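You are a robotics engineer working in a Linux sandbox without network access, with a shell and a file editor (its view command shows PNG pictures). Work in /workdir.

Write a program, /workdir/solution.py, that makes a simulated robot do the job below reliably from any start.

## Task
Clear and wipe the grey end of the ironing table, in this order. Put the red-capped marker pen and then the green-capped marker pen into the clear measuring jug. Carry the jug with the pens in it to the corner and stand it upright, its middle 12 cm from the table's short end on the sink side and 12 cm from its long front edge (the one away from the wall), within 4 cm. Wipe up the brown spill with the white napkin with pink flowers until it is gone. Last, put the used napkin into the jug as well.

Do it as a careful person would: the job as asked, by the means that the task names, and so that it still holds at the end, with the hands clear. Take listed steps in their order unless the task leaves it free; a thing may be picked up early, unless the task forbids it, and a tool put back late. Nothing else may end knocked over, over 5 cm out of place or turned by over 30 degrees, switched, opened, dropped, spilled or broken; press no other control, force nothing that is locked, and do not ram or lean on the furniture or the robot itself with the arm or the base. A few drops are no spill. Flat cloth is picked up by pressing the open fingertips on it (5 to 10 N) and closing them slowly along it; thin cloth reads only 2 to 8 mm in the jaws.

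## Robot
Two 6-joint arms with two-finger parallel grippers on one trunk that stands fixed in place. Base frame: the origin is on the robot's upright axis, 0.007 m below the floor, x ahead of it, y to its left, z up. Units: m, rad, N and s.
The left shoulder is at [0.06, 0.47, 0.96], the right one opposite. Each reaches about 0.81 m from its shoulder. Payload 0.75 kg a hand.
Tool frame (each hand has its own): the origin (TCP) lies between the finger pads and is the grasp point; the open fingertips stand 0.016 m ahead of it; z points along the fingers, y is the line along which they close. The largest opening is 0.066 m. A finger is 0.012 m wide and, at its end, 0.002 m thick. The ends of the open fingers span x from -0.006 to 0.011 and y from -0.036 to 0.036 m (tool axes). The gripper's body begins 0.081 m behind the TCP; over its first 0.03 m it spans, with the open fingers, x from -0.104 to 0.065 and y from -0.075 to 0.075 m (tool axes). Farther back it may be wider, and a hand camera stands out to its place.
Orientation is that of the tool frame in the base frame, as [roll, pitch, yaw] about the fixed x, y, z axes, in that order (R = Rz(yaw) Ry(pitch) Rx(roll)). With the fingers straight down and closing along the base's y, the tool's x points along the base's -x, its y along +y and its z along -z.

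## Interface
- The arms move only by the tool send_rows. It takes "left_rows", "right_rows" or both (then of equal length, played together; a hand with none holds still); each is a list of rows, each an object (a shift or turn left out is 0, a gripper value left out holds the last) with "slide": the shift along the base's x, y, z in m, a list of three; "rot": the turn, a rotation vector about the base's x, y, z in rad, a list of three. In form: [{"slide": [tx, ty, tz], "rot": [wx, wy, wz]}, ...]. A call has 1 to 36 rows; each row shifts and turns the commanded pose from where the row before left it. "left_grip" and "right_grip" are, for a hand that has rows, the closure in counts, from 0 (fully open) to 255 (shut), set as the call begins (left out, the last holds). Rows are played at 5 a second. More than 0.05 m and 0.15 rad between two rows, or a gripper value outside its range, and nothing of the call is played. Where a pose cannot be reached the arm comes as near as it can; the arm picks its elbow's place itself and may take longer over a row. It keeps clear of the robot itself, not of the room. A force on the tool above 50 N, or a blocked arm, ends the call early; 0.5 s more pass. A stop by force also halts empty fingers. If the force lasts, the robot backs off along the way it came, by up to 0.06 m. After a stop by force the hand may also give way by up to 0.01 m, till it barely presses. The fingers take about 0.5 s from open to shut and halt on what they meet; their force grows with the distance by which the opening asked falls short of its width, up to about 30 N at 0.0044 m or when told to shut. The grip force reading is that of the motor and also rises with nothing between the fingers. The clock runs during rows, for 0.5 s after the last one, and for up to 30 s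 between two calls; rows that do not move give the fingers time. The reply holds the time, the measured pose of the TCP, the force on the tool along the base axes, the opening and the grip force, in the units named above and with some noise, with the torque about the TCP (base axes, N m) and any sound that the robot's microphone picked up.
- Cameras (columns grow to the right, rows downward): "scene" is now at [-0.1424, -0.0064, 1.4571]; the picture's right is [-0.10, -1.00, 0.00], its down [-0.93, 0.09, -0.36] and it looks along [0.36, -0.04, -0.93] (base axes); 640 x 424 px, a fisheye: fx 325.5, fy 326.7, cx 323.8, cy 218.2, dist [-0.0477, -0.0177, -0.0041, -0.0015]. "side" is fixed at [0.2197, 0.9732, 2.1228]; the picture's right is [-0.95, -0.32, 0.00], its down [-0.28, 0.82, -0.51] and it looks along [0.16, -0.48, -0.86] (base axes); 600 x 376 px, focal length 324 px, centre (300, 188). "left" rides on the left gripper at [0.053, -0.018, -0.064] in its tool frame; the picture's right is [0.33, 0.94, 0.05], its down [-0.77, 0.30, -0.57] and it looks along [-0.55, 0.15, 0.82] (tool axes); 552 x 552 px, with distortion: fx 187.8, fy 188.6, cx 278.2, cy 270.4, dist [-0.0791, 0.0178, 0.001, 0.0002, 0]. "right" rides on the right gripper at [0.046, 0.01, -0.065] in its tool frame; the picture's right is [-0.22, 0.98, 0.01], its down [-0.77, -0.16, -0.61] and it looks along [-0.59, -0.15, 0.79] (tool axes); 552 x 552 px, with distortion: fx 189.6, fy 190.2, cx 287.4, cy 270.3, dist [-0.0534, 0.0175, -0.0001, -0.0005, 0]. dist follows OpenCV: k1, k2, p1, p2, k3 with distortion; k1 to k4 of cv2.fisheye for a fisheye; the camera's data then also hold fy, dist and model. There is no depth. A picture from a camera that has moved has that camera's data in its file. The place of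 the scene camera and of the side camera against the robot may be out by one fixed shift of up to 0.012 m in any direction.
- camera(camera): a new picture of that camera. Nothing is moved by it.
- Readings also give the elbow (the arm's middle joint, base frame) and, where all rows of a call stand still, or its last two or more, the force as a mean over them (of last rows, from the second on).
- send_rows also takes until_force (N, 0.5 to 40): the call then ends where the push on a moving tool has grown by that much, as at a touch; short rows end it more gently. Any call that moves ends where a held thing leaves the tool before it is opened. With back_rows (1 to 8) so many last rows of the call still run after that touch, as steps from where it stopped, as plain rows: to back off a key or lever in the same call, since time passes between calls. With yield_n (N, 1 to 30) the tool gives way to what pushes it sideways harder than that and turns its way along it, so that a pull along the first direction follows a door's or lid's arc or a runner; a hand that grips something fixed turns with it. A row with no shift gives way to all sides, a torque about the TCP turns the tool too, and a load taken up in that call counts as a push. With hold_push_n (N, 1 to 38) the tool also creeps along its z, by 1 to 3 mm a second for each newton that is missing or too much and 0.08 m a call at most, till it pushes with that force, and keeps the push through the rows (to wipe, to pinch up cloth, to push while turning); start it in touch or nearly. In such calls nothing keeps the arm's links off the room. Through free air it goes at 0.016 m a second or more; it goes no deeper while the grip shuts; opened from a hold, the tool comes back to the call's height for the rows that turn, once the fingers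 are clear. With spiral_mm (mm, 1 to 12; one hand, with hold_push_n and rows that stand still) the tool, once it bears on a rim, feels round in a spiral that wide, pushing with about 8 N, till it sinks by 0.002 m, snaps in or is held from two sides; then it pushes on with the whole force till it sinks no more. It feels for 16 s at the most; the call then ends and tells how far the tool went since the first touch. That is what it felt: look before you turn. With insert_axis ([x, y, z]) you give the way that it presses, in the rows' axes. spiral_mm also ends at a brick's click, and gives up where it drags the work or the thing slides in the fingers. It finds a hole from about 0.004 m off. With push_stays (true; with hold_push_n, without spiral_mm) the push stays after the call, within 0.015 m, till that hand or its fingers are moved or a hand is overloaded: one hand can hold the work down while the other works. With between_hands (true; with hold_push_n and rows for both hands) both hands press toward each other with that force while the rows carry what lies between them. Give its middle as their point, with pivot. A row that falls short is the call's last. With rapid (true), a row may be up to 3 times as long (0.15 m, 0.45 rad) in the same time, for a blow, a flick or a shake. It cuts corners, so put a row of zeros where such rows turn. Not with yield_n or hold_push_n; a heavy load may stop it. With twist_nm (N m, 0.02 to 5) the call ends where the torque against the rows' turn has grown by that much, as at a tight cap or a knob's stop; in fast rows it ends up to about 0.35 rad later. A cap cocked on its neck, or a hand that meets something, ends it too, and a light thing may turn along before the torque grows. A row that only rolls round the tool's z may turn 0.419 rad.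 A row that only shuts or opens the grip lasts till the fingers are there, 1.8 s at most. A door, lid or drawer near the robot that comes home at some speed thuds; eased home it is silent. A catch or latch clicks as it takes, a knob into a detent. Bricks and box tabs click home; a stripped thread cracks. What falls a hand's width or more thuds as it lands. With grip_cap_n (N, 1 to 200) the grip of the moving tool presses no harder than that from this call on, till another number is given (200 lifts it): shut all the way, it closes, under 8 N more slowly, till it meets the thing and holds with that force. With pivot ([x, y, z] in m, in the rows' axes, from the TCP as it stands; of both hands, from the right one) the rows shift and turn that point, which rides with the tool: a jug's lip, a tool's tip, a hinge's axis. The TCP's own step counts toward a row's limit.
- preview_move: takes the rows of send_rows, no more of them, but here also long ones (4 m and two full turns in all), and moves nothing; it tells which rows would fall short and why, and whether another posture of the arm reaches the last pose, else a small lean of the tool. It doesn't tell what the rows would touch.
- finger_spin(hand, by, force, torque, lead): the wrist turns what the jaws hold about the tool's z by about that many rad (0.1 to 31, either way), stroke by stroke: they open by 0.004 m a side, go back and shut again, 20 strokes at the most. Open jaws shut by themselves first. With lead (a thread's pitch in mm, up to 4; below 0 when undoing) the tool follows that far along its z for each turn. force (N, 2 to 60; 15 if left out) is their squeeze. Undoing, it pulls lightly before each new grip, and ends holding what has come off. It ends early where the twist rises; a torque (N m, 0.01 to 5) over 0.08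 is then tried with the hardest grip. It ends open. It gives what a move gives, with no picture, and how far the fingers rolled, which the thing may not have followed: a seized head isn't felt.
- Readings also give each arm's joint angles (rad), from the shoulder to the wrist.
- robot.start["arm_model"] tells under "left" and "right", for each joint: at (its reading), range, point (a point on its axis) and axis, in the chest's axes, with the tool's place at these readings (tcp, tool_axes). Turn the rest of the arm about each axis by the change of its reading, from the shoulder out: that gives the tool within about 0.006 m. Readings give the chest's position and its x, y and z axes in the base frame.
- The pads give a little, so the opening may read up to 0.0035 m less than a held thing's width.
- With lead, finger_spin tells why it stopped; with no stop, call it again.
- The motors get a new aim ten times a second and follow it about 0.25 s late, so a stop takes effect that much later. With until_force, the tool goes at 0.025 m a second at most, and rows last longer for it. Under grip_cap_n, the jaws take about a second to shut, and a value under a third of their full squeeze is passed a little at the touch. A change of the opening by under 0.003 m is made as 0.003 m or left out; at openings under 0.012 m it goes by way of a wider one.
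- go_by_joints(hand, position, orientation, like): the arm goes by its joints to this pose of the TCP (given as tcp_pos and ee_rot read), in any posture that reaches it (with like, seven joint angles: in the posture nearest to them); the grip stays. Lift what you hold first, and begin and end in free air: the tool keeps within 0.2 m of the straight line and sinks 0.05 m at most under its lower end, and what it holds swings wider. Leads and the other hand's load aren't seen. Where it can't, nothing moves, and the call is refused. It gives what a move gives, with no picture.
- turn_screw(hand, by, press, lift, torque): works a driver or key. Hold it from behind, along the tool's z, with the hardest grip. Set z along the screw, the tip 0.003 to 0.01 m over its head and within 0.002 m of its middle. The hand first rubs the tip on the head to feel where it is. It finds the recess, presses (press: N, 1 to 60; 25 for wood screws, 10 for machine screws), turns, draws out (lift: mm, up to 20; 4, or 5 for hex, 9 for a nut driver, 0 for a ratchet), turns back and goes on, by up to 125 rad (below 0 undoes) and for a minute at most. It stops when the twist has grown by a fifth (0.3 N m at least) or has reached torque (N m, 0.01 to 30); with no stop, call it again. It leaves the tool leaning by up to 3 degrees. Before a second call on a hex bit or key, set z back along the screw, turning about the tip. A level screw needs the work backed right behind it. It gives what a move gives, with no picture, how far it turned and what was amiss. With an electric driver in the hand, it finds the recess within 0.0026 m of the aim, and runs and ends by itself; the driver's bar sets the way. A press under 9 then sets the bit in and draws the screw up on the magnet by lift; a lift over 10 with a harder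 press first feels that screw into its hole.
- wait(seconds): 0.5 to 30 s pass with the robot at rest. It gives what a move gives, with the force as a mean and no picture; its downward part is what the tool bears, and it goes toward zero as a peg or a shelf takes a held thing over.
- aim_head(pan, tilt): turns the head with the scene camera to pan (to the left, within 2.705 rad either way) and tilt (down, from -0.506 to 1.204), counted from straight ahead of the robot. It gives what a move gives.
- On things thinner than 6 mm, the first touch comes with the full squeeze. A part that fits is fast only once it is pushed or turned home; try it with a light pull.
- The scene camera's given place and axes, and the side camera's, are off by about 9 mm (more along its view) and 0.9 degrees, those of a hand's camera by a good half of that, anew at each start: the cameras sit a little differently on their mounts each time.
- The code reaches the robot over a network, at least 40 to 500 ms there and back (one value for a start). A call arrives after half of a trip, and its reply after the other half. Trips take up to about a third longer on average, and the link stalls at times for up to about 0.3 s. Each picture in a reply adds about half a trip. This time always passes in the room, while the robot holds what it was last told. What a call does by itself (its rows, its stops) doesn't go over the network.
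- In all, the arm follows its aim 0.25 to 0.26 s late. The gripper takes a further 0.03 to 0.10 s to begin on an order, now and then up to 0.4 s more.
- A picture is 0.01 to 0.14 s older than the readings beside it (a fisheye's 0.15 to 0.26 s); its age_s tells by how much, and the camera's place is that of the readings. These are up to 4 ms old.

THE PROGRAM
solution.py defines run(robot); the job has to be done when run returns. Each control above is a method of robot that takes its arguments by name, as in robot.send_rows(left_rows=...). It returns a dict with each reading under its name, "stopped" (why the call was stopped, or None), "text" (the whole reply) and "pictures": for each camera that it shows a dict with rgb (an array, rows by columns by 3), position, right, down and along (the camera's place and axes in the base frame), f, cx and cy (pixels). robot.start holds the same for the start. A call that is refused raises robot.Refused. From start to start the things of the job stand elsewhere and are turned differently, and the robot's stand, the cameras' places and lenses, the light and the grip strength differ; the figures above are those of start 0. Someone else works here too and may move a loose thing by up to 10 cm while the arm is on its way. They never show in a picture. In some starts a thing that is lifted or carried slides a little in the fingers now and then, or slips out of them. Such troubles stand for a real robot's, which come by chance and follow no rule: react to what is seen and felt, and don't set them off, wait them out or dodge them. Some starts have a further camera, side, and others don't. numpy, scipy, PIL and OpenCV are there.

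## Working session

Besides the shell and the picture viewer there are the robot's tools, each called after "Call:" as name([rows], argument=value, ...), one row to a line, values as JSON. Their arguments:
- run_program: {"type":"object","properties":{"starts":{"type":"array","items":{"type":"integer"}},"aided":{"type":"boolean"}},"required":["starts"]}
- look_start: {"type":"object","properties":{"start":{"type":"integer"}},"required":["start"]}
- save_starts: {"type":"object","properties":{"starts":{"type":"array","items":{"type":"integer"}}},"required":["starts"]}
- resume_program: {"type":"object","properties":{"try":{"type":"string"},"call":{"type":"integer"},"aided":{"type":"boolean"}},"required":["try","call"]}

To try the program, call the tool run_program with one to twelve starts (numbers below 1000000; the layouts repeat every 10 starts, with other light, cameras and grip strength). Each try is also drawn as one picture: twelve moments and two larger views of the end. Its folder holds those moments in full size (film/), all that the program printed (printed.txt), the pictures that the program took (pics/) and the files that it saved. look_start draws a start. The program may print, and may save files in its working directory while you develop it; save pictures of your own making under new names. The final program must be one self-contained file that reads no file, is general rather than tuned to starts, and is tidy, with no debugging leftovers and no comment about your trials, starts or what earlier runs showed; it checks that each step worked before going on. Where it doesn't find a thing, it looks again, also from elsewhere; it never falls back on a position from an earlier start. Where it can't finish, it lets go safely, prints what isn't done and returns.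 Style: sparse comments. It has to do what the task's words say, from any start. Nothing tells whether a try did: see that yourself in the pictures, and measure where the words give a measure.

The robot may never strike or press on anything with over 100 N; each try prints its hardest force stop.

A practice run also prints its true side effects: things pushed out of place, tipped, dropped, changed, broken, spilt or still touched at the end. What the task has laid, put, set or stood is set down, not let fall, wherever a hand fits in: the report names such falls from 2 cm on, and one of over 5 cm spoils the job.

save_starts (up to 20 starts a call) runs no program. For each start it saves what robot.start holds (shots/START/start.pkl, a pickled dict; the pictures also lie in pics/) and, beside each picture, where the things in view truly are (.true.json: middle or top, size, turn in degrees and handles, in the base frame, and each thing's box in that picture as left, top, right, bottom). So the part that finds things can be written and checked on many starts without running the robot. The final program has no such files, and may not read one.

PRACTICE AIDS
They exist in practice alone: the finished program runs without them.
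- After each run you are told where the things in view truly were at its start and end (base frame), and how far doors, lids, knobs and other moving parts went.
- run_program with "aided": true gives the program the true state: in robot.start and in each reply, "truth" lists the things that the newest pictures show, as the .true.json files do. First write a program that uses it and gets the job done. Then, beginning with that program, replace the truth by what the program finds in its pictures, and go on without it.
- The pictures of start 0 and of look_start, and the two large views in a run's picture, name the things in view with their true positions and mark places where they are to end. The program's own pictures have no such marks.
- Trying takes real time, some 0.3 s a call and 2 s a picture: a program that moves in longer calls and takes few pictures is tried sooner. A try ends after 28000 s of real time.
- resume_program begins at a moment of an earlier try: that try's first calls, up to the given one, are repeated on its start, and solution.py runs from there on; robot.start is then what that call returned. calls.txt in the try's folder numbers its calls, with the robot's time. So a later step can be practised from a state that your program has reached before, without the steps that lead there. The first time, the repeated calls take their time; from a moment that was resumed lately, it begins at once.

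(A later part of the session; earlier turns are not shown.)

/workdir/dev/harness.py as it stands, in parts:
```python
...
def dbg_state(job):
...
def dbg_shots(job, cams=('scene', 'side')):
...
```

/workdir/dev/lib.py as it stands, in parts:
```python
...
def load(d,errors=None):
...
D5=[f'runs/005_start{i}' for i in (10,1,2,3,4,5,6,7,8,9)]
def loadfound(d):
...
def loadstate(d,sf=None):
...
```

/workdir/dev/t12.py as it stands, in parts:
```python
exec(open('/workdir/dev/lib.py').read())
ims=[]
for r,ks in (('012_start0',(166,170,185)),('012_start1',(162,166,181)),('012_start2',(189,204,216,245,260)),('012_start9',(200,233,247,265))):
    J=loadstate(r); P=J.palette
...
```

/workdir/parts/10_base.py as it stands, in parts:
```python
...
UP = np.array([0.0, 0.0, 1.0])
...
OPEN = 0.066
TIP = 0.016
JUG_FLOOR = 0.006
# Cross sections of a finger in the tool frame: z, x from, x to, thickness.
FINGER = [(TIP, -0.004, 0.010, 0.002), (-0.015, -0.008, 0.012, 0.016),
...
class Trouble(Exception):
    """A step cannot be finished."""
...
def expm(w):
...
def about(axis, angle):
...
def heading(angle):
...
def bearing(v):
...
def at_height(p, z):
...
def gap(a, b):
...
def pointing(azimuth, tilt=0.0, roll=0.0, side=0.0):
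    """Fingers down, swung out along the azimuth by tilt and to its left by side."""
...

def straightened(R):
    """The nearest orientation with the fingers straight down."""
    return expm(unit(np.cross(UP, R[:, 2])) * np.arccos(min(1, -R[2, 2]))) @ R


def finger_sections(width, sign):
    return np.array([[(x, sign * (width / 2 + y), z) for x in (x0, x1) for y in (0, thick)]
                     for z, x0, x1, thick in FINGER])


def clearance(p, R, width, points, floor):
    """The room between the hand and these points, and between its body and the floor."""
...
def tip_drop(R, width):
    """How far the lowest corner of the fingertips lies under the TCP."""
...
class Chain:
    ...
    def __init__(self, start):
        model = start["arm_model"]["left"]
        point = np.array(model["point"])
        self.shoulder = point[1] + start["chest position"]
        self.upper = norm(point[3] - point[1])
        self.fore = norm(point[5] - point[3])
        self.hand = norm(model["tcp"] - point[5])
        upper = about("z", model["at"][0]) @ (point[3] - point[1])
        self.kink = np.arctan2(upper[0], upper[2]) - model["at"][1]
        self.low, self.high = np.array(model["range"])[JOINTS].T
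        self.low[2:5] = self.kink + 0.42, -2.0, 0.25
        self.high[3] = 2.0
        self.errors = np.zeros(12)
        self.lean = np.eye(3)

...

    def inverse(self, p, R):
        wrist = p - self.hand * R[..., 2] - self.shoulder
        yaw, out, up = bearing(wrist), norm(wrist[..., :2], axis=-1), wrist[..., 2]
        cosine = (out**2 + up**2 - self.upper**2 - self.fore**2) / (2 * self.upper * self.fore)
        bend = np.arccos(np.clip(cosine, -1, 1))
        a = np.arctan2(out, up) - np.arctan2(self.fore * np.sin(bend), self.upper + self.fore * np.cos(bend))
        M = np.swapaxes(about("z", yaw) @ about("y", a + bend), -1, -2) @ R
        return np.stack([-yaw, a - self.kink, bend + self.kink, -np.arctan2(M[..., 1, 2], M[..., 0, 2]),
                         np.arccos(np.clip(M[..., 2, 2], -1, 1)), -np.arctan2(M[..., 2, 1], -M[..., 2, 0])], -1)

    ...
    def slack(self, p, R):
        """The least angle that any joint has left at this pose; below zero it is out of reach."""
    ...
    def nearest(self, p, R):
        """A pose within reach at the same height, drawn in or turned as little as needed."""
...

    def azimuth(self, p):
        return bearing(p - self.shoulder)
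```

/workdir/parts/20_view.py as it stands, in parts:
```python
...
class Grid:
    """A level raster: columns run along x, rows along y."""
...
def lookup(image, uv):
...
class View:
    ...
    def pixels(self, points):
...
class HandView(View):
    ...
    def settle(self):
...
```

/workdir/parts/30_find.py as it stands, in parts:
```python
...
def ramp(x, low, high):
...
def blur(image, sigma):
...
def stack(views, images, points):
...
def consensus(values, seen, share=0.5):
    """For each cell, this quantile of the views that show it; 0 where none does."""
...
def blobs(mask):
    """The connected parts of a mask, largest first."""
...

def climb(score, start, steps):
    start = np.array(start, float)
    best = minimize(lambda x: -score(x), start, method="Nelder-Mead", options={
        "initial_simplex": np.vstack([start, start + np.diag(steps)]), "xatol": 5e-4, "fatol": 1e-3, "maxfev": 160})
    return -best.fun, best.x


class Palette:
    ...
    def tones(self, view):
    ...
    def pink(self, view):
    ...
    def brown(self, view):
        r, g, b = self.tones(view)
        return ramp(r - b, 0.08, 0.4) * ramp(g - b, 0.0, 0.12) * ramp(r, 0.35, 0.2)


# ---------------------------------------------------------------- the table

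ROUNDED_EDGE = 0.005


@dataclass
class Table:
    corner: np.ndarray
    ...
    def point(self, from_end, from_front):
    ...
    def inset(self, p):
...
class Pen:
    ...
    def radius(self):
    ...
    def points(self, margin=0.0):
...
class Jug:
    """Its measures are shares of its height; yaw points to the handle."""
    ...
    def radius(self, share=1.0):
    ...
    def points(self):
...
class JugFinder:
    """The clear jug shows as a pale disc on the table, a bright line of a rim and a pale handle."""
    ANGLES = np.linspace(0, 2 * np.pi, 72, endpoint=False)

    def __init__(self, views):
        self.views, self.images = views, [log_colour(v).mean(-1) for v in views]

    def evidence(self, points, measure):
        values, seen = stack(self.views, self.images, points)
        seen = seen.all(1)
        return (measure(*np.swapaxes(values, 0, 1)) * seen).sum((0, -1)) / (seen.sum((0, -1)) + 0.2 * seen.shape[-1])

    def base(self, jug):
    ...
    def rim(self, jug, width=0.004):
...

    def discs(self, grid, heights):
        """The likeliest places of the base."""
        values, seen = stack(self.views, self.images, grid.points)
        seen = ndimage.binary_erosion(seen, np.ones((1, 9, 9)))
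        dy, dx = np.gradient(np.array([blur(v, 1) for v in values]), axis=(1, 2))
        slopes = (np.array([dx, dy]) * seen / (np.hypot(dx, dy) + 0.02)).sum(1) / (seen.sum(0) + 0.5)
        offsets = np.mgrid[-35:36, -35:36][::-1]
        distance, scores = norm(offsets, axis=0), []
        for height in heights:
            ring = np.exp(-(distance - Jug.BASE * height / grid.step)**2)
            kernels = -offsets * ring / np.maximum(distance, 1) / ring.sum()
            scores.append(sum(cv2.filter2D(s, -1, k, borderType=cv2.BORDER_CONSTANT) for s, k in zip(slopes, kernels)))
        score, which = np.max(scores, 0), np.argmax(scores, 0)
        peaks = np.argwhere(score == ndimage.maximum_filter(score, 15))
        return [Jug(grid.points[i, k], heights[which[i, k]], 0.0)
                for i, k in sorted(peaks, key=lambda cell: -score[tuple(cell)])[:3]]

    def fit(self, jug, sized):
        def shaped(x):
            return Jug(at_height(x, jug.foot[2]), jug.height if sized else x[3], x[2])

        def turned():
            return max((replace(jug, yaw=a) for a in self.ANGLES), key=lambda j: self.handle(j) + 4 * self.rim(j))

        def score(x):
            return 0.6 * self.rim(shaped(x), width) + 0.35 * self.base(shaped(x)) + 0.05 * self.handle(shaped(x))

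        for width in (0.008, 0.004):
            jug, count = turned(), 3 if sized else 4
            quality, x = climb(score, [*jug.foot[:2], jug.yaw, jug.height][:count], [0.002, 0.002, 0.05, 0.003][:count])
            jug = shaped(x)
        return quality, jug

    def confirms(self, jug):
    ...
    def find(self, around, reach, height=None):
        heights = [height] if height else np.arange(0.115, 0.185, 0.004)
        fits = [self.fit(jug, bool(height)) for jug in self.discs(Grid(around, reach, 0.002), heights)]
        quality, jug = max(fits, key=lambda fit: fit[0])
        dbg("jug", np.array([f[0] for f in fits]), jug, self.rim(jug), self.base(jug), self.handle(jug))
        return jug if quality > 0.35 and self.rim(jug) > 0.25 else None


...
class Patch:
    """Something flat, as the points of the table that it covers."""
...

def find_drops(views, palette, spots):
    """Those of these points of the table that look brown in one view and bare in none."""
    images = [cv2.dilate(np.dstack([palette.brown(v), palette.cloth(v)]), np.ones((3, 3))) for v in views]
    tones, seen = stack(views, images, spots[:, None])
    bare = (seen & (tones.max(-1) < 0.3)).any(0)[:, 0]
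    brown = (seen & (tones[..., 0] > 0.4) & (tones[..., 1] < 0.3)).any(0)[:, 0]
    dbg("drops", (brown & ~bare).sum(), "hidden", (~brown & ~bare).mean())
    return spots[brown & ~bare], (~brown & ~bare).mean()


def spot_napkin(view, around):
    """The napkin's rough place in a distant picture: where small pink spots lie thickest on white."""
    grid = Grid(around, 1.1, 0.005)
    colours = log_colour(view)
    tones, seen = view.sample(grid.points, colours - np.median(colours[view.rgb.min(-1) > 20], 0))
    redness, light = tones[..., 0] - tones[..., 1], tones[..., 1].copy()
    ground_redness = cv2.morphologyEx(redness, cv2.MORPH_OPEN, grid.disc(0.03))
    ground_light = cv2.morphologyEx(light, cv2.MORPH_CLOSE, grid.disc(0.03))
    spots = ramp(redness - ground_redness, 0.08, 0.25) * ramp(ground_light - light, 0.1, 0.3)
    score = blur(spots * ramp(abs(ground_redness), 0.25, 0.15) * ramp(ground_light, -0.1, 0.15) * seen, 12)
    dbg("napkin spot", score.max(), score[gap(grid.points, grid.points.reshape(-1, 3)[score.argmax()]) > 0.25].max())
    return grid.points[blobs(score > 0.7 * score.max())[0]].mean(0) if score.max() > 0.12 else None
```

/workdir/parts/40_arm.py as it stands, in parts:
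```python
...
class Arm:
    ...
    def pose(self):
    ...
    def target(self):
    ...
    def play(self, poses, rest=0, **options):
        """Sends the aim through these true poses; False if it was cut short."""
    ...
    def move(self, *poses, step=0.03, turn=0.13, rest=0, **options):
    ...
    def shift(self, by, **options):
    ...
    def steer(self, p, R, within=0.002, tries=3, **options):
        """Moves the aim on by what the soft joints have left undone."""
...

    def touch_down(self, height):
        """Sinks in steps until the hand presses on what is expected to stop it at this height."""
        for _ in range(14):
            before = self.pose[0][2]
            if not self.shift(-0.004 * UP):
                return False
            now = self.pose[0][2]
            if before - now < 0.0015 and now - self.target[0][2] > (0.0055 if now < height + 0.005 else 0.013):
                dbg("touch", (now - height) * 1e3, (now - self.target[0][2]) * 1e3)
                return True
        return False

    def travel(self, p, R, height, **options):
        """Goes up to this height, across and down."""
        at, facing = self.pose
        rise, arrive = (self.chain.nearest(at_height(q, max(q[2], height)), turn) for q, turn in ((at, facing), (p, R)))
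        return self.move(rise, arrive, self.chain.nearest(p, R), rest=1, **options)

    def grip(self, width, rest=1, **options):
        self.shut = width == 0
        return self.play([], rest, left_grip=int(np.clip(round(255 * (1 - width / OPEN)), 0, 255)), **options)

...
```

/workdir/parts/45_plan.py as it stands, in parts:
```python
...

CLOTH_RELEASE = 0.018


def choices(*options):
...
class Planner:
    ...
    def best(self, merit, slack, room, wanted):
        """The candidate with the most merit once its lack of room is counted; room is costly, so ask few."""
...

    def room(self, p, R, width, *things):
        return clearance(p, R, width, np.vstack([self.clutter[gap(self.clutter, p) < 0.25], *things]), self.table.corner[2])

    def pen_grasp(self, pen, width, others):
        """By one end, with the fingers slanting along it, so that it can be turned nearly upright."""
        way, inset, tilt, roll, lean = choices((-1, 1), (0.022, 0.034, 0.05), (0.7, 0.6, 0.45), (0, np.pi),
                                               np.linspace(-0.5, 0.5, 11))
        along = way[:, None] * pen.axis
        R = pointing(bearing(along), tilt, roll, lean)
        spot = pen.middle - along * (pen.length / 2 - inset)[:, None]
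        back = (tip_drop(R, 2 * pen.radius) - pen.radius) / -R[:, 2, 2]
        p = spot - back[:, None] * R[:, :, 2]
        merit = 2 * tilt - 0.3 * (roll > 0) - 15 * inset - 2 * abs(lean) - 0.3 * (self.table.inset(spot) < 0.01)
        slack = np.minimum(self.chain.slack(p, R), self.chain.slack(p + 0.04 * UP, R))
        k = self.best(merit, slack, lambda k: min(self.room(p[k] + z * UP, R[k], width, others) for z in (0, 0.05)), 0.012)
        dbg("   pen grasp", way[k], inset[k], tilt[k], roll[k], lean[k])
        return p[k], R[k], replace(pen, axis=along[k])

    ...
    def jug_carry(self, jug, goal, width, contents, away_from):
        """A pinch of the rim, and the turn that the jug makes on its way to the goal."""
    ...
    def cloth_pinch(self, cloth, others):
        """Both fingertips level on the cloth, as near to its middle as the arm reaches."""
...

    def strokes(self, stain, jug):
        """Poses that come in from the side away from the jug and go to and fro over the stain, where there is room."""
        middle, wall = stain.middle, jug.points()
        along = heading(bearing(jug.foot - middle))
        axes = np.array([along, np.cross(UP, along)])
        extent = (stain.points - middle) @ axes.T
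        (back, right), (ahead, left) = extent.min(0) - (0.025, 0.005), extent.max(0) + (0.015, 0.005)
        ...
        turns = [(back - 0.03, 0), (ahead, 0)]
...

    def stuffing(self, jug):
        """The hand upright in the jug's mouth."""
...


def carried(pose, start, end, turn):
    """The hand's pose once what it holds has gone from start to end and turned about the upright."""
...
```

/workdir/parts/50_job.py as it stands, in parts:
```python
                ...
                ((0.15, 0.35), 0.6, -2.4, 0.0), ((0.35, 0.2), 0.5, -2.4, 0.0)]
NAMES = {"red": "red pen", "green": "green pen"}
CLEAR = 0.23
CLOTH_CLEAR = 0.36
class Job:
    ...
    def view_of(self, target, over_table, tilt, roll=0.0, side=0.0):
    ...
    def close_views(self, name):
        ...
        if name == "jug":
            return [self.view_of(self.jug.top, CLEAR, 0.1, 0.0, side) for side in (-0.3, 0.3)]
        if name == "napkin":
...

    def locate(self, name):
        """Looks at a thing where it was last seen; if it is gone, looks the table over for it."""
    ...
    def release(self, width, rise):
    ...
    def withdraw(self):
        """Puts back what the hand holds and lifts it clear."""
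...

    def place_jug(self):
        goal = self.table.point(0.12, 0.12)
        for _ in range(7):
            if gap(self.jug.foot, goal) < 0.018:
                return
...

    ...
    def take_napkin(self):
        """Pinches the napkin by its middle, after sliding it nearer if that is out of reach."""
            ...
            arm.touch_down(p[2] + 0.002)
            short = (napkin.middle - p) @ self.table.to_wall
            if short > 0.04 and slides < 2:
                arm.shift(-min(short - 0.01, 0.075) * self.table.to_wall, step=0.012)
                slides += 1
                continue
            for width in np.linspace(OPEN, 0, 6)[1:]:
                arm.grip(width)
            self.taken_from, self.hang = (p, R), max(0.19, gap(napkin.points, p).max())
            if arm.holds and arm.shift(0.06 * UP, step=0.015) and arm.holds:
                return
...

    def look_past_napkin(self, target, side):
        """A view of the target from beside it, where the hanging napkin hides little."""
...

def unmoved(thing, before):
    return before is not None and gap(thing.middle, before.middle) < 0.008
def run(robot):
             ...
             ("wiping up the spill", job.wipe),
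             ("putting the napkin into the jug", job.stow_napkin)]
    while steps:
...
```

View /workdir/dev/m.png

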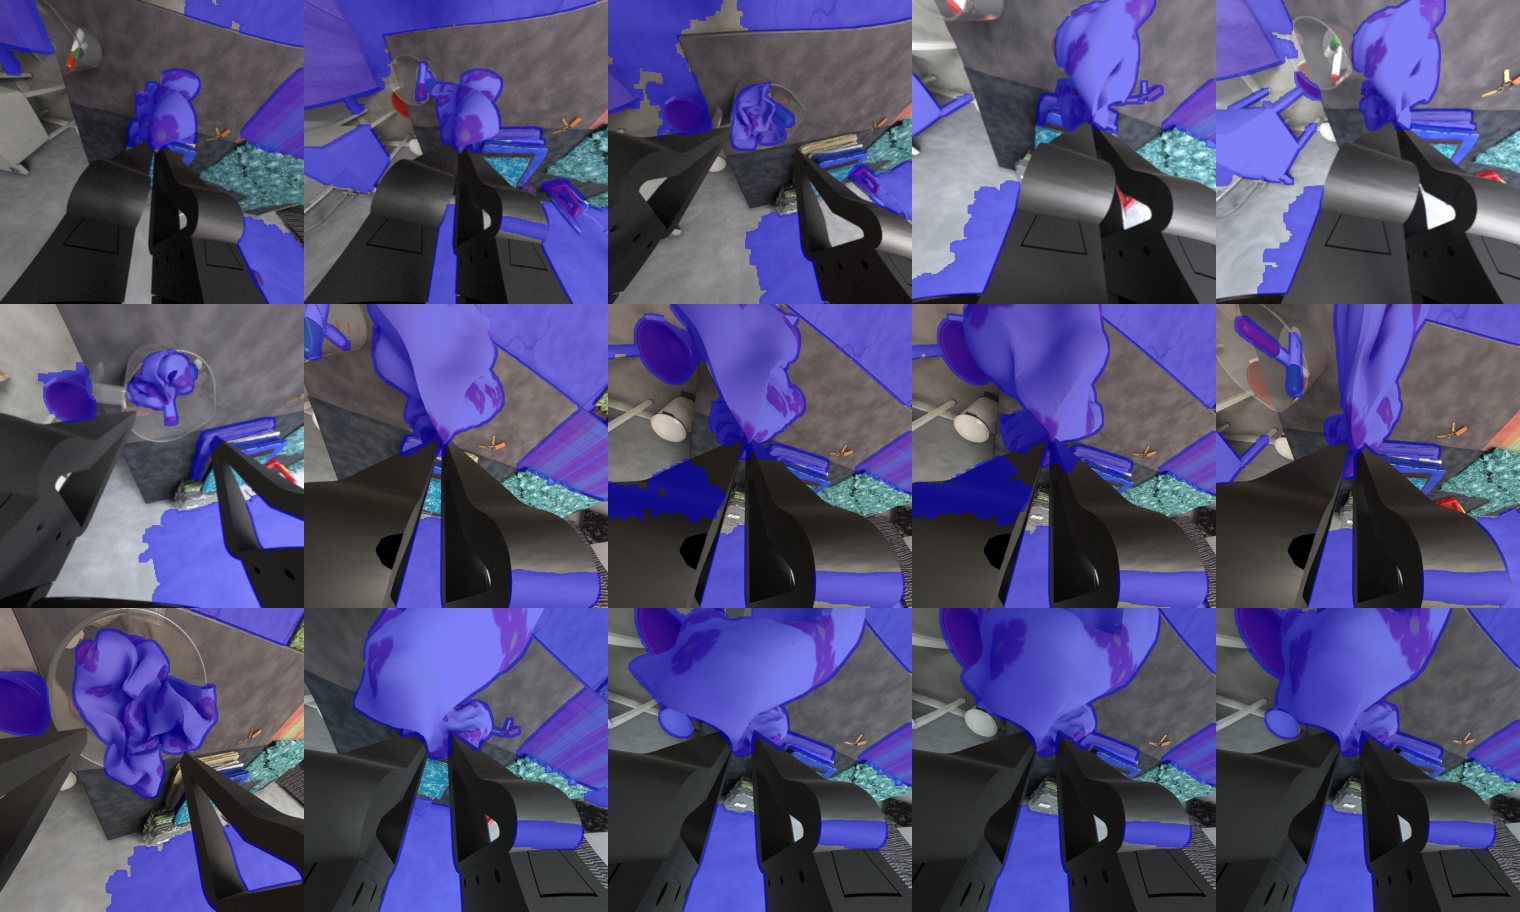

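```bash
cd /workdir && cat > dev/ed.py <<'E'
def sub(f,a,b):
    f='/workdir/parts/'+f; s=open(f).read(); assert s.count(a)==1,(s.count(a),a); open(f,'w').write(s.replace(a,b))
def between(f,a,z,b):
    f='/workdir/parts/'+f; s=open(f).read(); assert s.count(a)==1,(s.count(a),a); i=s.index(a); j=s.index(z,i+1) if z else len(s); open(f,'w').write(s[:i]+b+s[j:])
E
cat > /tmp/e.py <<'E'
exec(open('/workdir/dev/ed.py').read())
B='10_base.py'
between(B,'def straightened','def finger_sections','')
sub(B,"JUG_FLOOR = 0.006\n","FOREARM_RADIUS = 0.03\nJUG_FLOOR = 0.006\n")
sub(B,"        self.high[3] = 2.0\n","        self.high[3:5] = 2.0, 2.12\n")
between(B,"    def inverse(self, p, R):","        M = np.swapaxes",'''    def arm_angles(self, wrist):
        """The arm's azimuth, the upper arm's angle from upright and the elbow's bend."""
        reach = wrist - self.shoulder
        out, up = gap(reach, 0), reach[..., 2]
        cosine = (out**2 + up**2 - self.upper**2 - self.fore**2) / (2 * self.upper * self.fore)
        bend = np.arccos(np.clip(cosine, -1, 1))
        a = np.arctan2(out, up) - np.arctan2(self.fore * np.sin(bend), self.upper + self.fore * np.cos(bend))
        return bearing(reach), a, bend

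    def forearm(self, p, R):
        wrist = p - self.hand * R[:, 2]
        yaw, a, _ = self.arm_angles(wrist)
        return np.linspace(wrist, self.shoulder + self.upper * (np.sin(a) * heading(yaw) + np.cos(a) * UP), 20)

    def inverse(self, p, R):
        yaw, a, bend = self.arm_angles(p - self.hand * R[..., 2])
''')
sub(B,"    def azimuth(self, p):",'''    def ascent(self, p, R, height):
        """Poses from this one up to the height, yielding little by little to the joints' limits."""
        poses = [self.nearest(p, R)]
        for z in np.linspace(p[2], height, 1 + 3 * int(max(0, height - p[2] + 0.02) / 0.027))[1:]:
            poses.append(self.nearest(at_height(poses[-1][0], z), poses[-1][1]))
        return poses[::3]

    def azimuth(self, p):''')

A='40_arm.py'
between(A,"        at, facing = self.pose\n        rise, arrive","    def grip",'''        up, down = self.chain.ascent(*self.pose, height), self.chain.ascent(p, R, height)
        return self.move(*up[1:], *down[::-1], rest=1, **options)

''')
between(A,"    def touch_down","    def travel",'''    def touch_down(self, height, step=0.004, count=14):
        """Sinks in steps until the hand presses on what is expected to stop it at this height."""
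        for _ in range(count):
            before = self.pose[0][2]
            if not self.shift(-step * UP):
                return False
            now = self.pose[0][2]
            signs = int(before - now < 0.4 * step) + int(now < height + 0.005)
            if now - self.target[0][2] > (0.02, 0.013, 0.0055)[signs]:
                dbg("touch", (now - height) * 1e3, (now - self.target[0][2]) * 1e3)
                return True
        return False

''')

F='30_find.py'
sub(F,'''        return ramp(r - b, 0.08, 0.4) * ramp(g - b, 0.0, 0.12) * ramp(r, 0.35, 0.2)
''','''        return ramp(r - b, 0.08, 0.4) * ramp(g - b, 0.0, 0.12) * ramp(r, 0.35, 0.2)

    def folds(self, view):
        """All that may be the napkin at close range, lit, shaded or stained."""
        r, g, b = self.tones(view)
        like = ((r > 0.4) | (g - b > 0.09) | (self.pink(view) > 0.5)).astype(np.uint8)
        large = [blob for blob in blobs(cv2.morphologyEx(like, cv2.MORPH_OPEN, np.ones((5, 5))))
                 if blob.sum() > 0.07 * view.focal.prod()]
        return sum(large, np.zeros(like.shape, np.float32))
''')
between(F,"    def discs(self, grid, heights):","    def fit(self",'''    def overhead(self, grid):
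        values, seen = stack(self.views, self.images, grid.points)
        seen = ndimage.binary_erosion(seen, np.ones((1, 9, 9)))
        return values, seen / (seen.sum(0) + 0.5)

    def by_base(self, around, reach, heights):
        grid = Grid(around, reach, 0.002)
        values, weight = self.overhead(grid)
        dy, dx = np.gradient(np.array([blur(v, 1) for v in values]), axis=(1, 2))
        slopes = (np.array([dx, dy]) * weight / (np.hypot(dx, dy) + 0.02)).sum(1)
        distance, scores = norm(self.OFFSETS, axis=0), []
        for height in heights:
            ring = np.exp(-(distance - Jug.BASE * height / grid.step)**2)
            kernels = -self.OFFSETS * ring / np.maximum(distance, 1) / ring.sum()
            scores.append(sum(cv2.filter2D(s, -1, k, borderType=cv2.BORDER_CONSTANT) for s, k in zip(slopes, kernels)))
        which = np.argmax(scores, 0)
        return [Jug(grid.points[cell], heights[which[cell]], 0.0) for cell in peaks(np.max(scores, 0))]

    def by_rim(self, around, reach, height):
        grid = Grid(around + height * UP, reach, 0.002)
        values, weight = self.overhead(grid)
        lines = np.array([((blur(v, 0.7) - blur(v, 2)) / 0.03).clip(-1, 1) for v in values])
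        ring = np.exp(-(norm(self.OFFSETS, axis=0) - Jug.RIM * height / grid.step)**2)
        score = cv2.filter2D((lines * weight).sum(0), -1, ring, borderType=cv2.BORDER_CONSTANT)
        return [Jug(grid.points[cell] - height * UP, height, 0.0) for cell in peaks(score)]

''')
sub(F,"    ANGLES = np.linspace(0, 2 * np.pi, 72, endpoint=False)\n","    ANGLES = np.linspace(0, 2 * np.pi, 72, endpoint=False)\n    OFFSETS = np.mgrid[-40:41, -40:41][::-1]\n")
sub(F,"def climb(",'''def peaks(score, count=3):
    cells = map(tuple, np.argwhere(score == ndimage.maximum_filter(score, 15)))
    return sorted(cells, key=lambda cell: -score[cell])[:count]


def climb(''')
between(F,"        heights = [height] if height else","        quality, jug = max(fits",'''        guesses = self.by_base(around, reach, [height] if height else np.arange(0.115, 0.185, 0.004))
        if height:
            guesses = guesses[:2] + self.by_rim(around, reach, height)[:2]
        fits = [self.fit(jug, bool(height)) for jug in guesses]
''')
E
python /tmp/e.py && cat > dev/t14.py <<'E'
exec(open('/workdir/dev/lib.py').read())
def dbg(*a):
    if a[0]=='jug': print('   q',a[1],'off %.1f'%(1e3*gap(a[2].foot,ref.foot)),'rim %.2f base %.2f'%a[3:5])
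    else: print('  ',*a)
for r,sf,sets in (('012_start0',None,[(170,),(166,168,170),(183,185)]),('012_start1',None,[(166,),(179,181)]),('012_start2',None,[(245,),(258,260),(262,264,266,268,270)])):
    J=loadstate(r); ref=J.things['jug']; print(r,ref.height,list(J.V.values())[0].focal)
    for ks in sets:
        V=[J.V[k] for k in ks]; print(ks); 
        JugFinder(V).find(ref.foot,.2,ref.height); JugFinder(V).confirms(ref)
        for v in V: v.free[cv2.dilate(J.palette.folds(v),np.ones((9,9)))>0]=0
        JugFinder(V).find(ref.foot,.2,ref.height); JugFinder(V).confirms(ref)
        for v in V: v.settle()
E
OMP_NUM_THREADS=1 python dev/t14.py
```

```text
012_start0 0.13326480600820173 [187.8 188.6]
(170,)
   q [0.307 0.243 0.595 0.108] off 0.9 rim 0.65 base 0.49
   jug in place 0.5688081405780934
   q [0.186 0.188 0.61  0.147] off 1.5 rim 0.69 base 0.44
   jug in place 0.6825294923246576
(166, 168, 170)
   q [0.567 0.227 0.568 0.084] off 1.0 rim 0.58 base 0.54
   jug in place 0.4974597636364723
   q [0.708 0.132 0.708 0.107] off 1.4 rim 0.74 base 0.65
   jug in place 0.68325362391978
(183, 185)
   q [0.213 0.56  0.56  0.136] off 0.0 rim 0.75 base 0.32
   jug in place 0.7443200825342063
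   q [0.178 0.123 0.088 0.1  ] off 75.7 rim 0.14 base 0.22
   jug in place 0.742205156887874
012_start1 0.14422110559123474 [214.  213.7]
(166,)
   q [0.294 0.21  0.564 0.138] off 0.5 rim 0.65 base 0.40
   jug in place 0.6144441057134558
   q [0.601 0.235 0.613 0.242] off 0.5 rim 0.66 base 0.62
   jug in place 0.5719124244538364
(179, 181)
   q [0.193 0.182 0.552 0.068] off 0.5 rim 0.79 base 0.11
   jug in place 0.7463009406394623
   q [0.205 0.117 0.641 0.072] off 0.1 rim 0.75 base 0.42
   jug in place 0.7457694454469542
012_start2 0.16266536108915597 [228.7 228.4]
(245,)
   q [0.28  0.136 0.614 0.162] off 9.5 rim 0.73 base 0.51
   jug in place 0.1199828186997856
   q [0.593 0.143 0.219 0.109] off 9.2 rim 0.70 base 0.50
   jug in place 0.11452235532610604
(258, 260)
   q [0.225 0.176 0.126 0.235] off 25.0 rim 0.27 base 0.12
   jug in place 0.12908772550065298
   q [0.179 0.178 0.192 0.181] off 149.1 rim 0.14 base 0.25
   jug in place 0.12576856489839225
(262, 264, 266, 268, 270)
   q [0.185 0.184 0.31  0.136] off 10.8 rim 0.47 base -0.04
   jug in place 0.1074278900886803
   q [0.164 0.091 0.071 0.137] off 173.2 rim 0.09 base 0.21
   jug in place 0.09714785253027534
```

```bash
cd /workdir && cat > /tmp/e.py <<'E'
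exec(open('/workdir/dev/ed.py').read())
F='30_find.py'
sub(F,"        return quality, jug\n","        return max(quality, 0.9 * self.rim(jug)), jug\n")
between(F,"def find_drops","def spot_napkin",'''def find_drops(views, palette, spots):
    """Those of these points of the table that look brown wherever they show, and the share that shows nowhere."""
    brown, seen = stack(views, [cv2.dilate(palette.brown(v), np.ones((3, 3))) for v in views], spots[:, None])
    dbg("drops", (consensus(brown, seen, 0) > 0.4).sum(), "hidden", 1 - seen.any(0).mean())
    return spots[consensus(brown, seen, 0)[:, 0] > 0.4], 1 - seen.any(0).mean()


def find_folds(views, palette, jug):
    """The share of the jug that the napkin seems to fill, and the ways in which it hangs out over the rim."""
    images, ways = [palette.folds(v) for v in views], heading(JugFinder.ANGLES)
    inside, over = (consensus(*stack(views, images, points[:, None]), 0)[:, 0] > 0.5
                    for points in (jug.inside(0.008), jug.top + 0.003 * UP + (jug.radius() + 0.007) * ways))
    dbg("folds", inside.mean(), np.flatnonzero(over))
    return inside.mean(), ways[over]


''')
P='45_plan.py'
between(P,"    def room(self","    def pen_grasp",'''    def room(self, p, R, width, *things):
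        points = np.vstack([self.clutter[gap(self.clutter, p) < 0.25], *things])
        forearm = cdist(self.chain.forearm(p, R), points).min(initial=1) - FOREARM_RADIUS
        return min(forearm, clearance(p, R, width, points, self.table.corner[2]))

''')
sub(P,"    def strokes(self",'''    def cloth_slide(self, p, R, way, others):
        """Where the pressing hand ends when it draws the cloth along this way, righting itself as it comes."""
        share, righting = choices(np.linspace(0, 1, 6), np.linspace(0, 0.5, 6))
        turns = R @ about("y", righting)
        ends = p + share[:, None] * way + (tip_drop(turns, OPEN) - tip_drop(R, OPEN))[:, None] * UP
        k = self.best(2 * share - righting, self.chain.slack(ends, turns),
                      lambda k: self.room(ends[k], turns[k], OPEN, others), 0.02)
        dbg("   cloth slide", share[k], righting[k])
        return ends[k], turns[k]

    def peek(self, view, points, height):
        """A pose over the table at this height from which the points fall into the free part of this view."""
        angle, distance, roll = choices(self.AROUND[::2], np.linspace(0.04, 0.34, 7), np.linspace(-1.2, 1.2, 5))
        p = at_height(points.mean(0), height) + distance[:, None] * heading(angle)
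        R = pointing(self.chain.azimuth(p), PEEK_TILT, roll)
        at, facing = view.tool
        uv = view.pixels(at + (points[::len(points) // 100 + 1] - p[:, None]) @ R @ facing.T)
        shown = ramp(lookup(cv2.distanceTransform(view.free, cv2.DIST_L2, 3), uv), 0, 20).mean(1)
        merit = shown - 0.8 * distance - 0.05 * abs(roll) - 10 * np.maximum(0.05 - self.table.inset(p), 0)
        k = self.best(merit, self.chain.slack(p, R), lambda k: 1, 1)
        dbg("   peek", shown[k], distance[k], roll[k], self.table.inset(p[k]))
        return p[k], R[k]

    def strokes(self''')
between(P,"    def stuffing","def carried",'''    def stuffing(self, jug, side):
        """The hand deep in the jug's mouth, as far to this side as there is room."""
        depth, offset, tilt, roll = choices(np.linspace(0.008, 0.043, 6), np.linspace(0, 0.03, 4), (0, 0.15, 0.3),
                                            np.linspace(-1.6, 1.6, 9))
        p = jug.top - depth[:, None] * UP + offset[:, None] * side
        R, wall = pointing(self.chain.azimuth(jug.foot), tilt, roll), jug.points()
        k = self.best(20 * (depth + offset) - tilt - 0.1 * abs(roll), self.chain.slack(p, R),
                      lambda k: self.room(p[k], R[k], CLOTH_RELEASE, wall), 0.012)
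        dbg("   stuffing", depth[k], offset[k], tilt[k], roll[k])
        return p[k], R[k]


''')
sub(P,"CLOTH_RELEASE = 0.018\n","CLOTH_RELEASE = 0.018\nPEEK_TILT = 0.25\n")

J='50_job.py'
between(J,"            short = (napkin.middle - p)","            for width in np.linspace",'''            short = (napkin.middle - p) @ self.table.to_wall
            if short > 0.045 and slides < 2:
                way = -min(short - 0.02, 0.08) * self.table.to_wall
                end, turn = self.planner.cloth_slide(p, R, way, self.jug.points())
                aim, facing = arm.target
                arm.move((aim + end - p, facing @ R.T @ turn), step=0.012, turn=0.06)
                slides += 1
                continue
''')
between(J,"    def look_past_napkin","def unmoved",'''    def look_past_napkin(self, points):
        """A view of these points through the part of the picture that the held napkin leaves free."""
        def look():
            view = self.arm.look()
            view.free[cv2.dilate(self.palette.folds(view), np.ones((9, 9))) > 0] = 0
            return view

        height, at = self.height(CLOTH_CLEAR), self.arm.pose[0]
        if at[2] < height - 0.05:
            self.arm.travel(at_height(at, height), pointing(self.chain.azimuth(at), PEEK_TILT), self.height(CLEAR))
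        self.arm.travel(*self.planner.peek(look(), points, height), height)
        return look()

    def check_jug(self):
        """Makes sure of the jug's place with the napkin in the hand; lays the napkin down if that fails."""
        if not self.arm.holds:
            return
        views = []
        for aside in (0, 0.07 * self.table.to_wall, -0.07 * self.table.to_sink):
            views.append(self.look_past_napkin(self.jug.points() + aside))
            views[-1].settle()
            found = self.find("jug", views, self.jug.foot, 0.2)
            if found is not None:
                dbg("jug moved", gap(found.foot, self.jug.foot))
                self.things["jug"] = self.jug if gap(found.foot, self.jug.foot) < 0.004 else found
                return
        self.withdraw()
        self.locate("jug")

    def drops_left(self, spots):
        """The brown ones among these spots; all of them if too many cannot be seen."""
        views, unseen = [], spots
        for _ in range(3):
            views.append(self.look_past_napkin(unseen))
            drops, unseen = find_drops(views, self.palette, spots)
            if len(unseen) < 0.04 * len(spots):
                return drops
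        return spots

    def spill_area(self):
        spill = self.things["spill"]
        spots = Grid(spill.middle, 0.12, 0.002).points.reshape(-1, 3)
        return spots[(cKDTree(spill.points).query(spots)[0] < 0.03) & (gap(spots, self.jug.foot) > self.jug.radius())]

    def wipe(self):
        arm, stain = self.arm, self.things["spill"]
        for attempt in range(6):
            if not arm.holds:
                self.take_napkin()
            dbg_state(self)
            if attempt == 0:
                self.check_jug()
            strokes = self.planner.strokes(stain, self.jug)
            p, R = strokes[0]
            if (arm.holds and arm.travel(p + 0.2 * UP, R, self.height(CLOTH_CLEAR))
                    and arm.move((p + 0.014 * UP, R), step=0.02)):
                arm.touch_down(p[2] + 0.004)
                lead = arm.target[0] - p
                arm.play([(q + lead, R) for q, _ in strokes])
                dbg_shots(self, ("scene",))
            if not arm.holds:
                continue
            drops = self.drops_left(self.spill_area())
            if len(drops) <= 8 * attempt + 5:
                return
            stain = Patch(drops)
        raise Trouble("some of the spill remains")

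    def stow_napkin(self):
        for attempt in range(5):
            if not self.arm.holds:
                self.take_napkin()
            if attempt == 0:
                self.check_jug()
            dbg_state(self)
            if self.arm.holds:
                self.lower_napkin()
                dbg_state(self)
            if self.tuck_in():
                return
        raise Trouble("the napkin does not stay in the jug")

    def lower_napkin(self):
        """Lowers the napkin in small circles, which draws its corners in over the rim."""
        arm, jug = self.arm, self.jug
        p, R = self.planner.stuffing(jug, np.zeros(3))
        top = jug.top + (self.hang + 0.03) * UP
        tilted = expm(0.5 * heading(self.chain.azimuth(top) - np.pi / 2)) @ R
        heights = np.arange(self.hang + 0.01, 0.085, -0.0025)
        circling = [(jug.top + z * UP + 0.65 * jug.radius() * min(1, a) * heading(a), tilted)
                    for z, a in zip(heights, 0.55 * np.arange(len(heights)))]
        if (arm.travel(top, tilted, top[2]) and arm.move(*circling, (jug.top + 0.07 * UP, tilted))
                and arm.move((jug.top + 0.03 * UP, R), (p + 0.025 * UP, R), step=0.015)):
            arm.steer(p, R, tries=1)
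        self.release(CLOTH_RELEASE, 0.12)
        dbg_shots(self, ("scene",))

    def tuck_in(self):
        """Pushes down into the jug what hangs out of it; False if the napkin is not in there."""
        arm = self.arm
        for tucks in range(5):
            views = [self.view_of(self.jug.top, self.jug.height + 0.13, *turn) for turn in MOUTH_VIEWS]
            jug = self.things["jug"] = self.find("jug", views, self.jug.foot, 0.15) or self.jug
            filling, ways = find_folds(views, self.palette, jug)
            if filling < 0.1 or len(ways) <= tucks + 1 or tucks == 4:
                return filling >= 0.1
            p, R = self.planner.stuffing(jug, ways[(ways @ ways.T > 0.85).sum(1).argmax()])
            arm.travel(at_height(p, jug.top[2] + 0.08), R, jug.top[2] + 0.1)
            arm.grip(0.012)
            arm.move((at_height(p, jug.top[2] + 0.03), R), step=0.015)
            arm.steer(at_height(p, jug.top[2] + TIP), R, tries=1)
            arm.touch_down(p[2], 0.01, round((arm.pose[0][2] - p[2]) / 0.01))
            dbg_shots(self, ("scene",))
            arm.shift(at_height(jug.foot - p, 0), step=0.01)
            self.release(0.012, 0.12)
            dbg_shots(self, ("scene",))


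''')
sub(J,'NAMES = {"red"','MOUTH_VIEWS = [(0.1, 0.0, -0.4), (-0.15, 0.0, 0.0), (0.1, 0.0, 0.4)]\nNAMES = {"red"')
sub(F,'and the share that shows nowhere','and those that show nowhere')
sub(F,'> 0.4], 1 - seen.any(0).mean()','> 0.4], spots[~seen.any(0)[:, 0]]')
E
python /tmp/e.py && cat dev/t11.py
```

```text
from lib import *
import lib
lib.dbg=lambda *a: print(*[round(float(x),3) if isinstance(x,(float,np.floating)) else x for x in a],end=' |') if 'plan' not in a[0] else None
for d in D5:
    log,ch,V,S,tb,grey,pens,jug,nap,sp=loadfound(d); C=pickle.load(open(d+'/clutter.pkl','rb')); pl=Planner(ch,tb,C); t=time.time()
    goal=tb.point(.115,.115); p,R,turn=pl.jug_carry(jug,goal,.025,np.zeros((0,3)),sp[0].mean(0)); j=Jug(goal,jug.height,jug.yaw+turn)
    pl.cloth_pinch(Patch(nap),j.points()); pl.strokes(Patch(sp[0]),j); pl.stuffing(j)
    az=ch.azimuth(goal); print(np.round([ch.slack(j.top+.21*UP+.04*heading(az),pointing(az,t)) for t in(0,.25,.5,.75)],2),round(time.time()-t,1))
```

```bash
cd /workdir && cat > /tmp/e.py <<'E'
exec(open('/workdir/dev/ed.py').read())
J='50_job.py'
between(J,"    def drops_left","    def spill_area",'''    def drops_left(self):
        """What is still brown of the spill, and whether all of its place could be seen."""
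        views = []
        spots = unseen = self.spill_area()
        for _ in range(3):
            views.append(self.look_past_napkin(unseen))
            drops, unseen = find_drops(views, self.palette, spots)
            if len(unseen) < 0.04 * len(spots):
                return drops, True
        return drops, False

''')
between(J,"            drops = self.drops_left(","        raise Trouble(\"some of",'''            drops, all_seen = self.drops_left()
            if len(drops) > 8 * attempt + 5:
                stain = Patch(drops)
            elif all_seen or attempt >= 2:
                return
''')
sub(J,"    def place_jug(self):","    def place_jug(self, within=0.018):")
sub(J,"goal) < 0.018:","goal) < within:")
sub(J,"self.view_of(self.jug.top, CLEAR, 0.1, 0.0, side)","self.view_of(self.jug.top, self.jug.height + 0.09, 0.1, 0.0, side)")
sub(J,'''            dbg_shots(self, ("scene",))


def unmoved''','''            dbg_shots(self, ("scene",))

    def check_result(self):
        self.locate("jug")
        self.place_jug(within=0.028)
        view = self.view_of(self.things["spill"].middle, 0.28, 0.1)
        if len(find_drops([view], self.palette, self.spill_area())[0]) > 50:
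            raise Trouble("some of the spill remains")


def unmoved''')
sub(J,'''job.stow_napkin)]''','''job.stow_napkin),
             ("confirming the jug's place and the clean table", job.check_result)]''')
E
python /tmp/e.py && cat > dev/t11.py <<'E'
from lib import *
import lib
lib.dbg=lambda *a: print(*[round(float(x),3) if isinstance(x,(float,np.floating)) else x.strip() if isinstance(x,str) else x for x in (a if 'plan' not in a[0] else a[-1:])],end=' | ' if 'plan' not in a[0] else ' ')
for d in D5:
    log,ch,V,S,tb,grey,pens,jug,nap,sp=loadfound(d); C=pickle.load(open(d+'/clutter.pkl','rb')); pl=Planner(ch,tb,C); t=time.time()
    goal=tb.point(.12,.12); p,R,turn=pl.jug_carry(jug,goal,.025,np.zeros((0,3)),sp[0].mean(0)); j=Jug(goal,jug.height,jug.yaw+turn)
    for _ in range(3):
        p,R=pl.cloth_pinch(Patch(nap),j.points()); short=(nap.mean(0)-p)@tb.to_wall
        if short<=.045: break
        e,T=pl.cloth_slide(p,R,-min(short-.02,.08)*tb.to_wall,j.points()); nap=nap+at_height(e-p,0)
    print('nap-spill',round(cdist(nap[::5],sp[0][::5]).min(),3),end=' | ')
    pl.strokes(Patch(sp[0]),j); pl.stuffing(j,np.zeros(3)); pl.stuffing(j,heading(1.))
    print(round(time.time()-t,1))
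E
cd /workdir && OMP_NUM_THREADS=1 PYTHONPATH=dev python dev/t11.py
```

```text
Traceback (most recent call last):
  File "/workdir/dev/t11.py", line 1, in <module>
    from lib import *
  File "/workdir/dev/lib.py", line 2, in <module>
    for _f in sorted(glob.glob('/workdir/parts/*.py')): exec(compile(open(_f).read(),_f,'exec'))
                                                        ~~~~^^^^^^^^^^^^^^^^^^^^^^^^^^^^^^^^^^^^
  File "/workdir/parts/10_base.py", line 5, in <module>
    import cv2
ModuleNotFoundError: No module named 'cv2'
```

```bash
cd /workdir && OMP_NUM_THREADS=1 python dev/t11.py
```

```text
0.075 jug carry 2.668 0.0 0.0 0.0 | 0.016 cloth pinch 0.083 0.708 0.0 0.7 0.001 | 0.0 cloth slide 1.0 0.3 | 0.019 cloth pinch 0.039 0.694 0.0 0.6 0.001 | nap-spill 0.008 | strokes -1.2 0.6 1.6 0.031 67 67 0.015 | 0.014 stuffing 0.029 0.03 0.0 0.0 | 0.013 stuffing 0.015 0.02 0.0 -0.4 | 5.5
0.076 jug carry 2.486 0.0 0.0 0.0 | 0.035 cloth pinch 0.006 0.669 0.0 0.5 0.001 | nap-spill 0.062 | strokes -1.2 0.6 1.6 0.023 52 52 0.021 | 0.011 stuffing 0.043 0.03 0.0 0.0 | 0.013 stuffing 0.015 0.03 0.0 -0.4 | 3.4
0.041 jug carry -3.068 0.0 3.142 0.0 | 0.017 cloth pinch 0.111 0.699 -0.4 0.7 0.001 | 0.017 cloth slide 0.4 0.1 | 0.015 cloth pinch 0.092 0.689 0.0 0.6 0.001 | 0.019 cloth slide 0.8 0.3 | 0.015 cloth pinch 0.031 0.694 -0.4 0.7 0.002 | nap-spill 0.003 | strokes -1.2 0.6 -0.4 0.02 57 57 0.018 | 0.015 stuffing 0.043 0.03 0.0 0.0 | 0.014 stuffing 0.043 0.02 0.0 -0.8 | 4.7
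0.094 jug carry -1.774 0.0 0.0 0.4 | 0.017 cloth pinch 0.034 0.7 0.0 0.7 0.001 | nap-spill 0.079 | strokes -1.2 0.6 -0.4 0.013 52 52 0.018 | 0.015 stuffing 0.043 0.03 0.0 0.0 | 0.012 stuffing 0.043 0.03 0.15 -1.2 | 4.6
0.036 jug carry -1.19 0.0 3.142 0.0 | 0.026 cloth pinch 0.006 0.682 0.0 0.6 0.002 | nap-spill 0.062 | strokes -1.2 0.6 1.6 0.026 58 58 0.019 | 0.009 stuffing 0.043 0.03 0.0 0.0 | 0.014 stuffing 0.022 0.02 0.0 -0.4 | 4.9
0.073 jug carry 2.408 0.0 3.142 0.0 | 0.017 cloth pinch 0.055 0.707 0.0 0.7 0.001 | 0.034 cloth slide 1.0 0.2 | 0.017 cloth pinch 0.022 0.708 0.0 0.7 0.002 | nap-spill 0.029 | strokes -1.2 0.6 1.6 0.021 67 67 0.016 | 0.01 stuffing 0.043 0.03 0.0 0.0 | 0.012 stuffing 0.015 0.03 0.0 -0.4 | 3.5
0.037 jug carry 1.926 0.0 0.0 0.0 | 0.017 cloth pinch 0.078 0.699 0.0 0.7 0.002 | 0.001 cloth slide 0.8 0.2 | 0.02 cloth pinch 0.049 0.691 0.0 0.6 0.002 | nap-spill 0.015 | strokes -0.8 0.6 -0.4 0.021 69 69 0.027 | 0.013 stuffing 0.029 0.03 0.0 0.0 | 0.013 stuffing 0.015 0.03 0.0 -0.8 | 4.8
0.087 jug carry -2.846 0.0 0.0 1.2 | 0.017 cloth pinch 0.002 0.697 0.0 0.7 0.001 | nap-spill 0.052 | strokes -1.2 0.6 1.6 0.035 68 68 0.023 | 0.012 stuffing 0.043 0.03 0.0 0.0 | 0.014 stuffing 0.022 0.03 0.0 -0.8 | 4.8
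0.044 jug carry -1.427 0.0 0.0 0.0 | 0.026 cloth pinch 0.011 0.674 0.0 0.6 0.001 | nap-spill 0.056 | strokes -1.2 0.6 1.6 0.032 57 57 0.021 | 0.015 stuffing 0.029 0.03 0.0 0.0 | 0.013 stuffing 0.015 0.03 0.0 -0.4 | 4.7
0.042 jug carry -2.848 0.0 0.0 0.0 | 0.017 cloth pinch 0.015 0.711 0.0 0.7 0.001 | nap-spill 0.076 | strokes -1.2 0.6 -0.4 0.014 52 52 0.018 | 0.015 stuffing 0.043 0.03 0.0 0.0 | 0.014 stuffing 0.043 0.01 0.0 -0.4 | 4.9
```

```bash
cd /workdir && cat > /tmp/e.py <<'E'
exec(open('/workdir/dev/ed.py').read())
P='45_plan.py'
between(P,"        share, righting = choices","        dbg(\"   cloth slide",'''        share, righting, swing = choices(np.linspace(0, 1, 6), np.linspace(0, 0.5, 6), np.linspace(-0.4, 0.4, 5))

        def poses(done):
            turns = about("z", done * swing) @ R @ about("y", done * righting)
            return p + done * share[:, None] * way + (tip_drop(turns, OPEN) - tip_drop(R, OPEN))[:, None] * UP, turns

        stages = poses(0.5), poses(1)
        margin = min(0.01, self.room(p, R, OPEN, others) / 2)
        k = self.best(2 * share - righting - abs(swing), self.chain.slack(*stages[1]),
                      lambda k: min(self.room(q[k], turns[k], OPEN, others) for q, turns in stages) - margin, 0.008)
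''')
sub(P,"share[k], righting[k])\n        return ends[k], turns[k]","share[k], righting[k], swing[k])\n        return stages[1][0][k], stages[1][1][k]")
J='50_job.py'
between(J,"            p, R = self.planner.stuffing(jug, ways","    def check_result",'''            self.tuck(ways[(ways @ ways.T > 0.85).sum(1).argmax()])

    def tuck(self, side):
        """Presses the napkin down inside the wall on this side and on towards the middle."""
        arm, jug = self.arm, self.jug
        p, R = self.planner.stuffing(jug, side)
        middle, upright = self.planner.stuffing(jug, np.zeros(3))
        arm.travel(at_height(p, jug.top[2] + 0.08), R, jug.top[2] + 0.1)
        arm.grip(0.012)
        arm.move((at_height(p, jug.top[2] + 0.035), R), step=0.015)
        arm.steer(at_height(p, jug.top[2] + TIP), R, tries=1)
        arm.touch_down(p[2], 0.01, round((arm.pose[0][2] - p[2]) / 0.01))
        dbg_shots(self, ("scene",))
        arm.steer(at_height(middle, arm.pose[0][2]), upright, tries=1)
        arm.touch_down(middle[2], 0.01, round((arm.pose[0][2] - middle[2]) / 0.01))
        self.release(0.012, 0.12)
        dbg_shots(self, ("scene",))

''')
sub(J,'''not in there."""
        arm = self.arm
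''','''not in there."""
''')
E
python /tmp/e.py; OMP_NUM_THREADS=1 python dev/t11.py | sed 's/^[^|]*|//; s/| strokes.*//' | grep slide
cat > dev/e4.py <<'E'
def experiment(job):
    job.arm.aim = job.arm.read_pose; job.taken_from = None
    job.things['jug'].foot += (-0.004, -0.008, 0)
    print(job.tuck_in()); job.check_result(); job.withdraw()
E
grep -nE '^\[25[3-8]\]' runs/012_start2/dbg.txt | cut -c1-140; sed -n 253,260p runs/012_start2/calls.txt | cut -c1-100; python build.py exp dev/e4.py runs/012_start2/state243.pkl && OMP_NUM_THREADS=1 python dev/mock.py /workdir/runs/012_start2 260 2>&1 | tail -5
```

```text
 0.016 cloth pinch 0.083 0.708 0.0 0.7 0.001 | 0.011 cloth slide 0.8 0.3 0.2 | 0.018 cloth pinch 0.049 0.697 0.0 0.6 0.001 | 0.008 cloth slide 0.8 0.1 0.2 | 0.018 cloth pinch 0.03 0.693 0.0 0.6 0.001 | nap-spill 0.003 
 0.017 cloth pinch 0.111 0.699 -0.4 0.7 0.001 | 0.008 cloth slide 1.0 0.0 -0.4 | 0.017 cloth pinch 0.037 0.691 -0.4 0.7 0.001 | nap-spill 0.003 
 0.017 cloth pinch 0.055 0.707 0.0 0.7 0.001 | 0.007 cloth slide 1.0 0.1 0.0 | 0.017 cloth pinch 0.022 0.708 0.0 0.7 0.002 | nap-spill 0.029 
 0.017 cloth pinch 0.078 0.699 0.0 0.7 0.002 | 0.007 cloth slide 0.8 0.2 -0.4 | 0.02 cloth pinch 0.049 0.691 0.0 0.6 0.002 | nap-spill 0.015 
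284:[253]     3 [0. 0. 0.] {'left_grip': 185} t 503.3 [0.4342, 0.7202, 0.9459] F [-3.2, -1.7, 2.1] w 0.0178 0.1  
285:[254]     9 [-0.002 -0.001  0.12 ]  t 505.8 [0.4334, 0.7197, 1.0492] F [-4.7, -1.9, -9.0] w 0.0178 0.1  
286:[255]     1 [0. 0. 0.] {'left_grip': 0} t 507.1 [0.4335, 0.7194, 1.0505] F [1.9, 1.7, -3.8] w 0.0653 0.0  
287:[256]    NAP [0.432, 0.724, 0.938] [[0.435, 0.656, 0.84], [0.445, 0.714, 0.883], [0.508, 0.806, 0.97], [0.374, 0.751, 0.939]] 0.998 0.22
288:[257]     6 [-0.02   0.017 -0.024]  t 509.4 [0.4154, 0.7359, 1.0276] F [16.1, 14.0, 4.3] w 0.0653 0.0  
253 503.3 s send_rows
254 505.8 s send_rows
255 507.1 s send_rows
256 507.3 s camera
257 509.4 s send_rows
258 509.6 s camera
259 512.0 s send_rows
260 512.2 s camera
    self.locate("jug")
    ~~~~~~~~~~~^^^^^^^
  File "/workdir/solution.py", line 1299, in locate
    raise Trouble(f"the {NAMES.get(name, name)} was not found")
<run_path>.Trouble: the jug was not found
```

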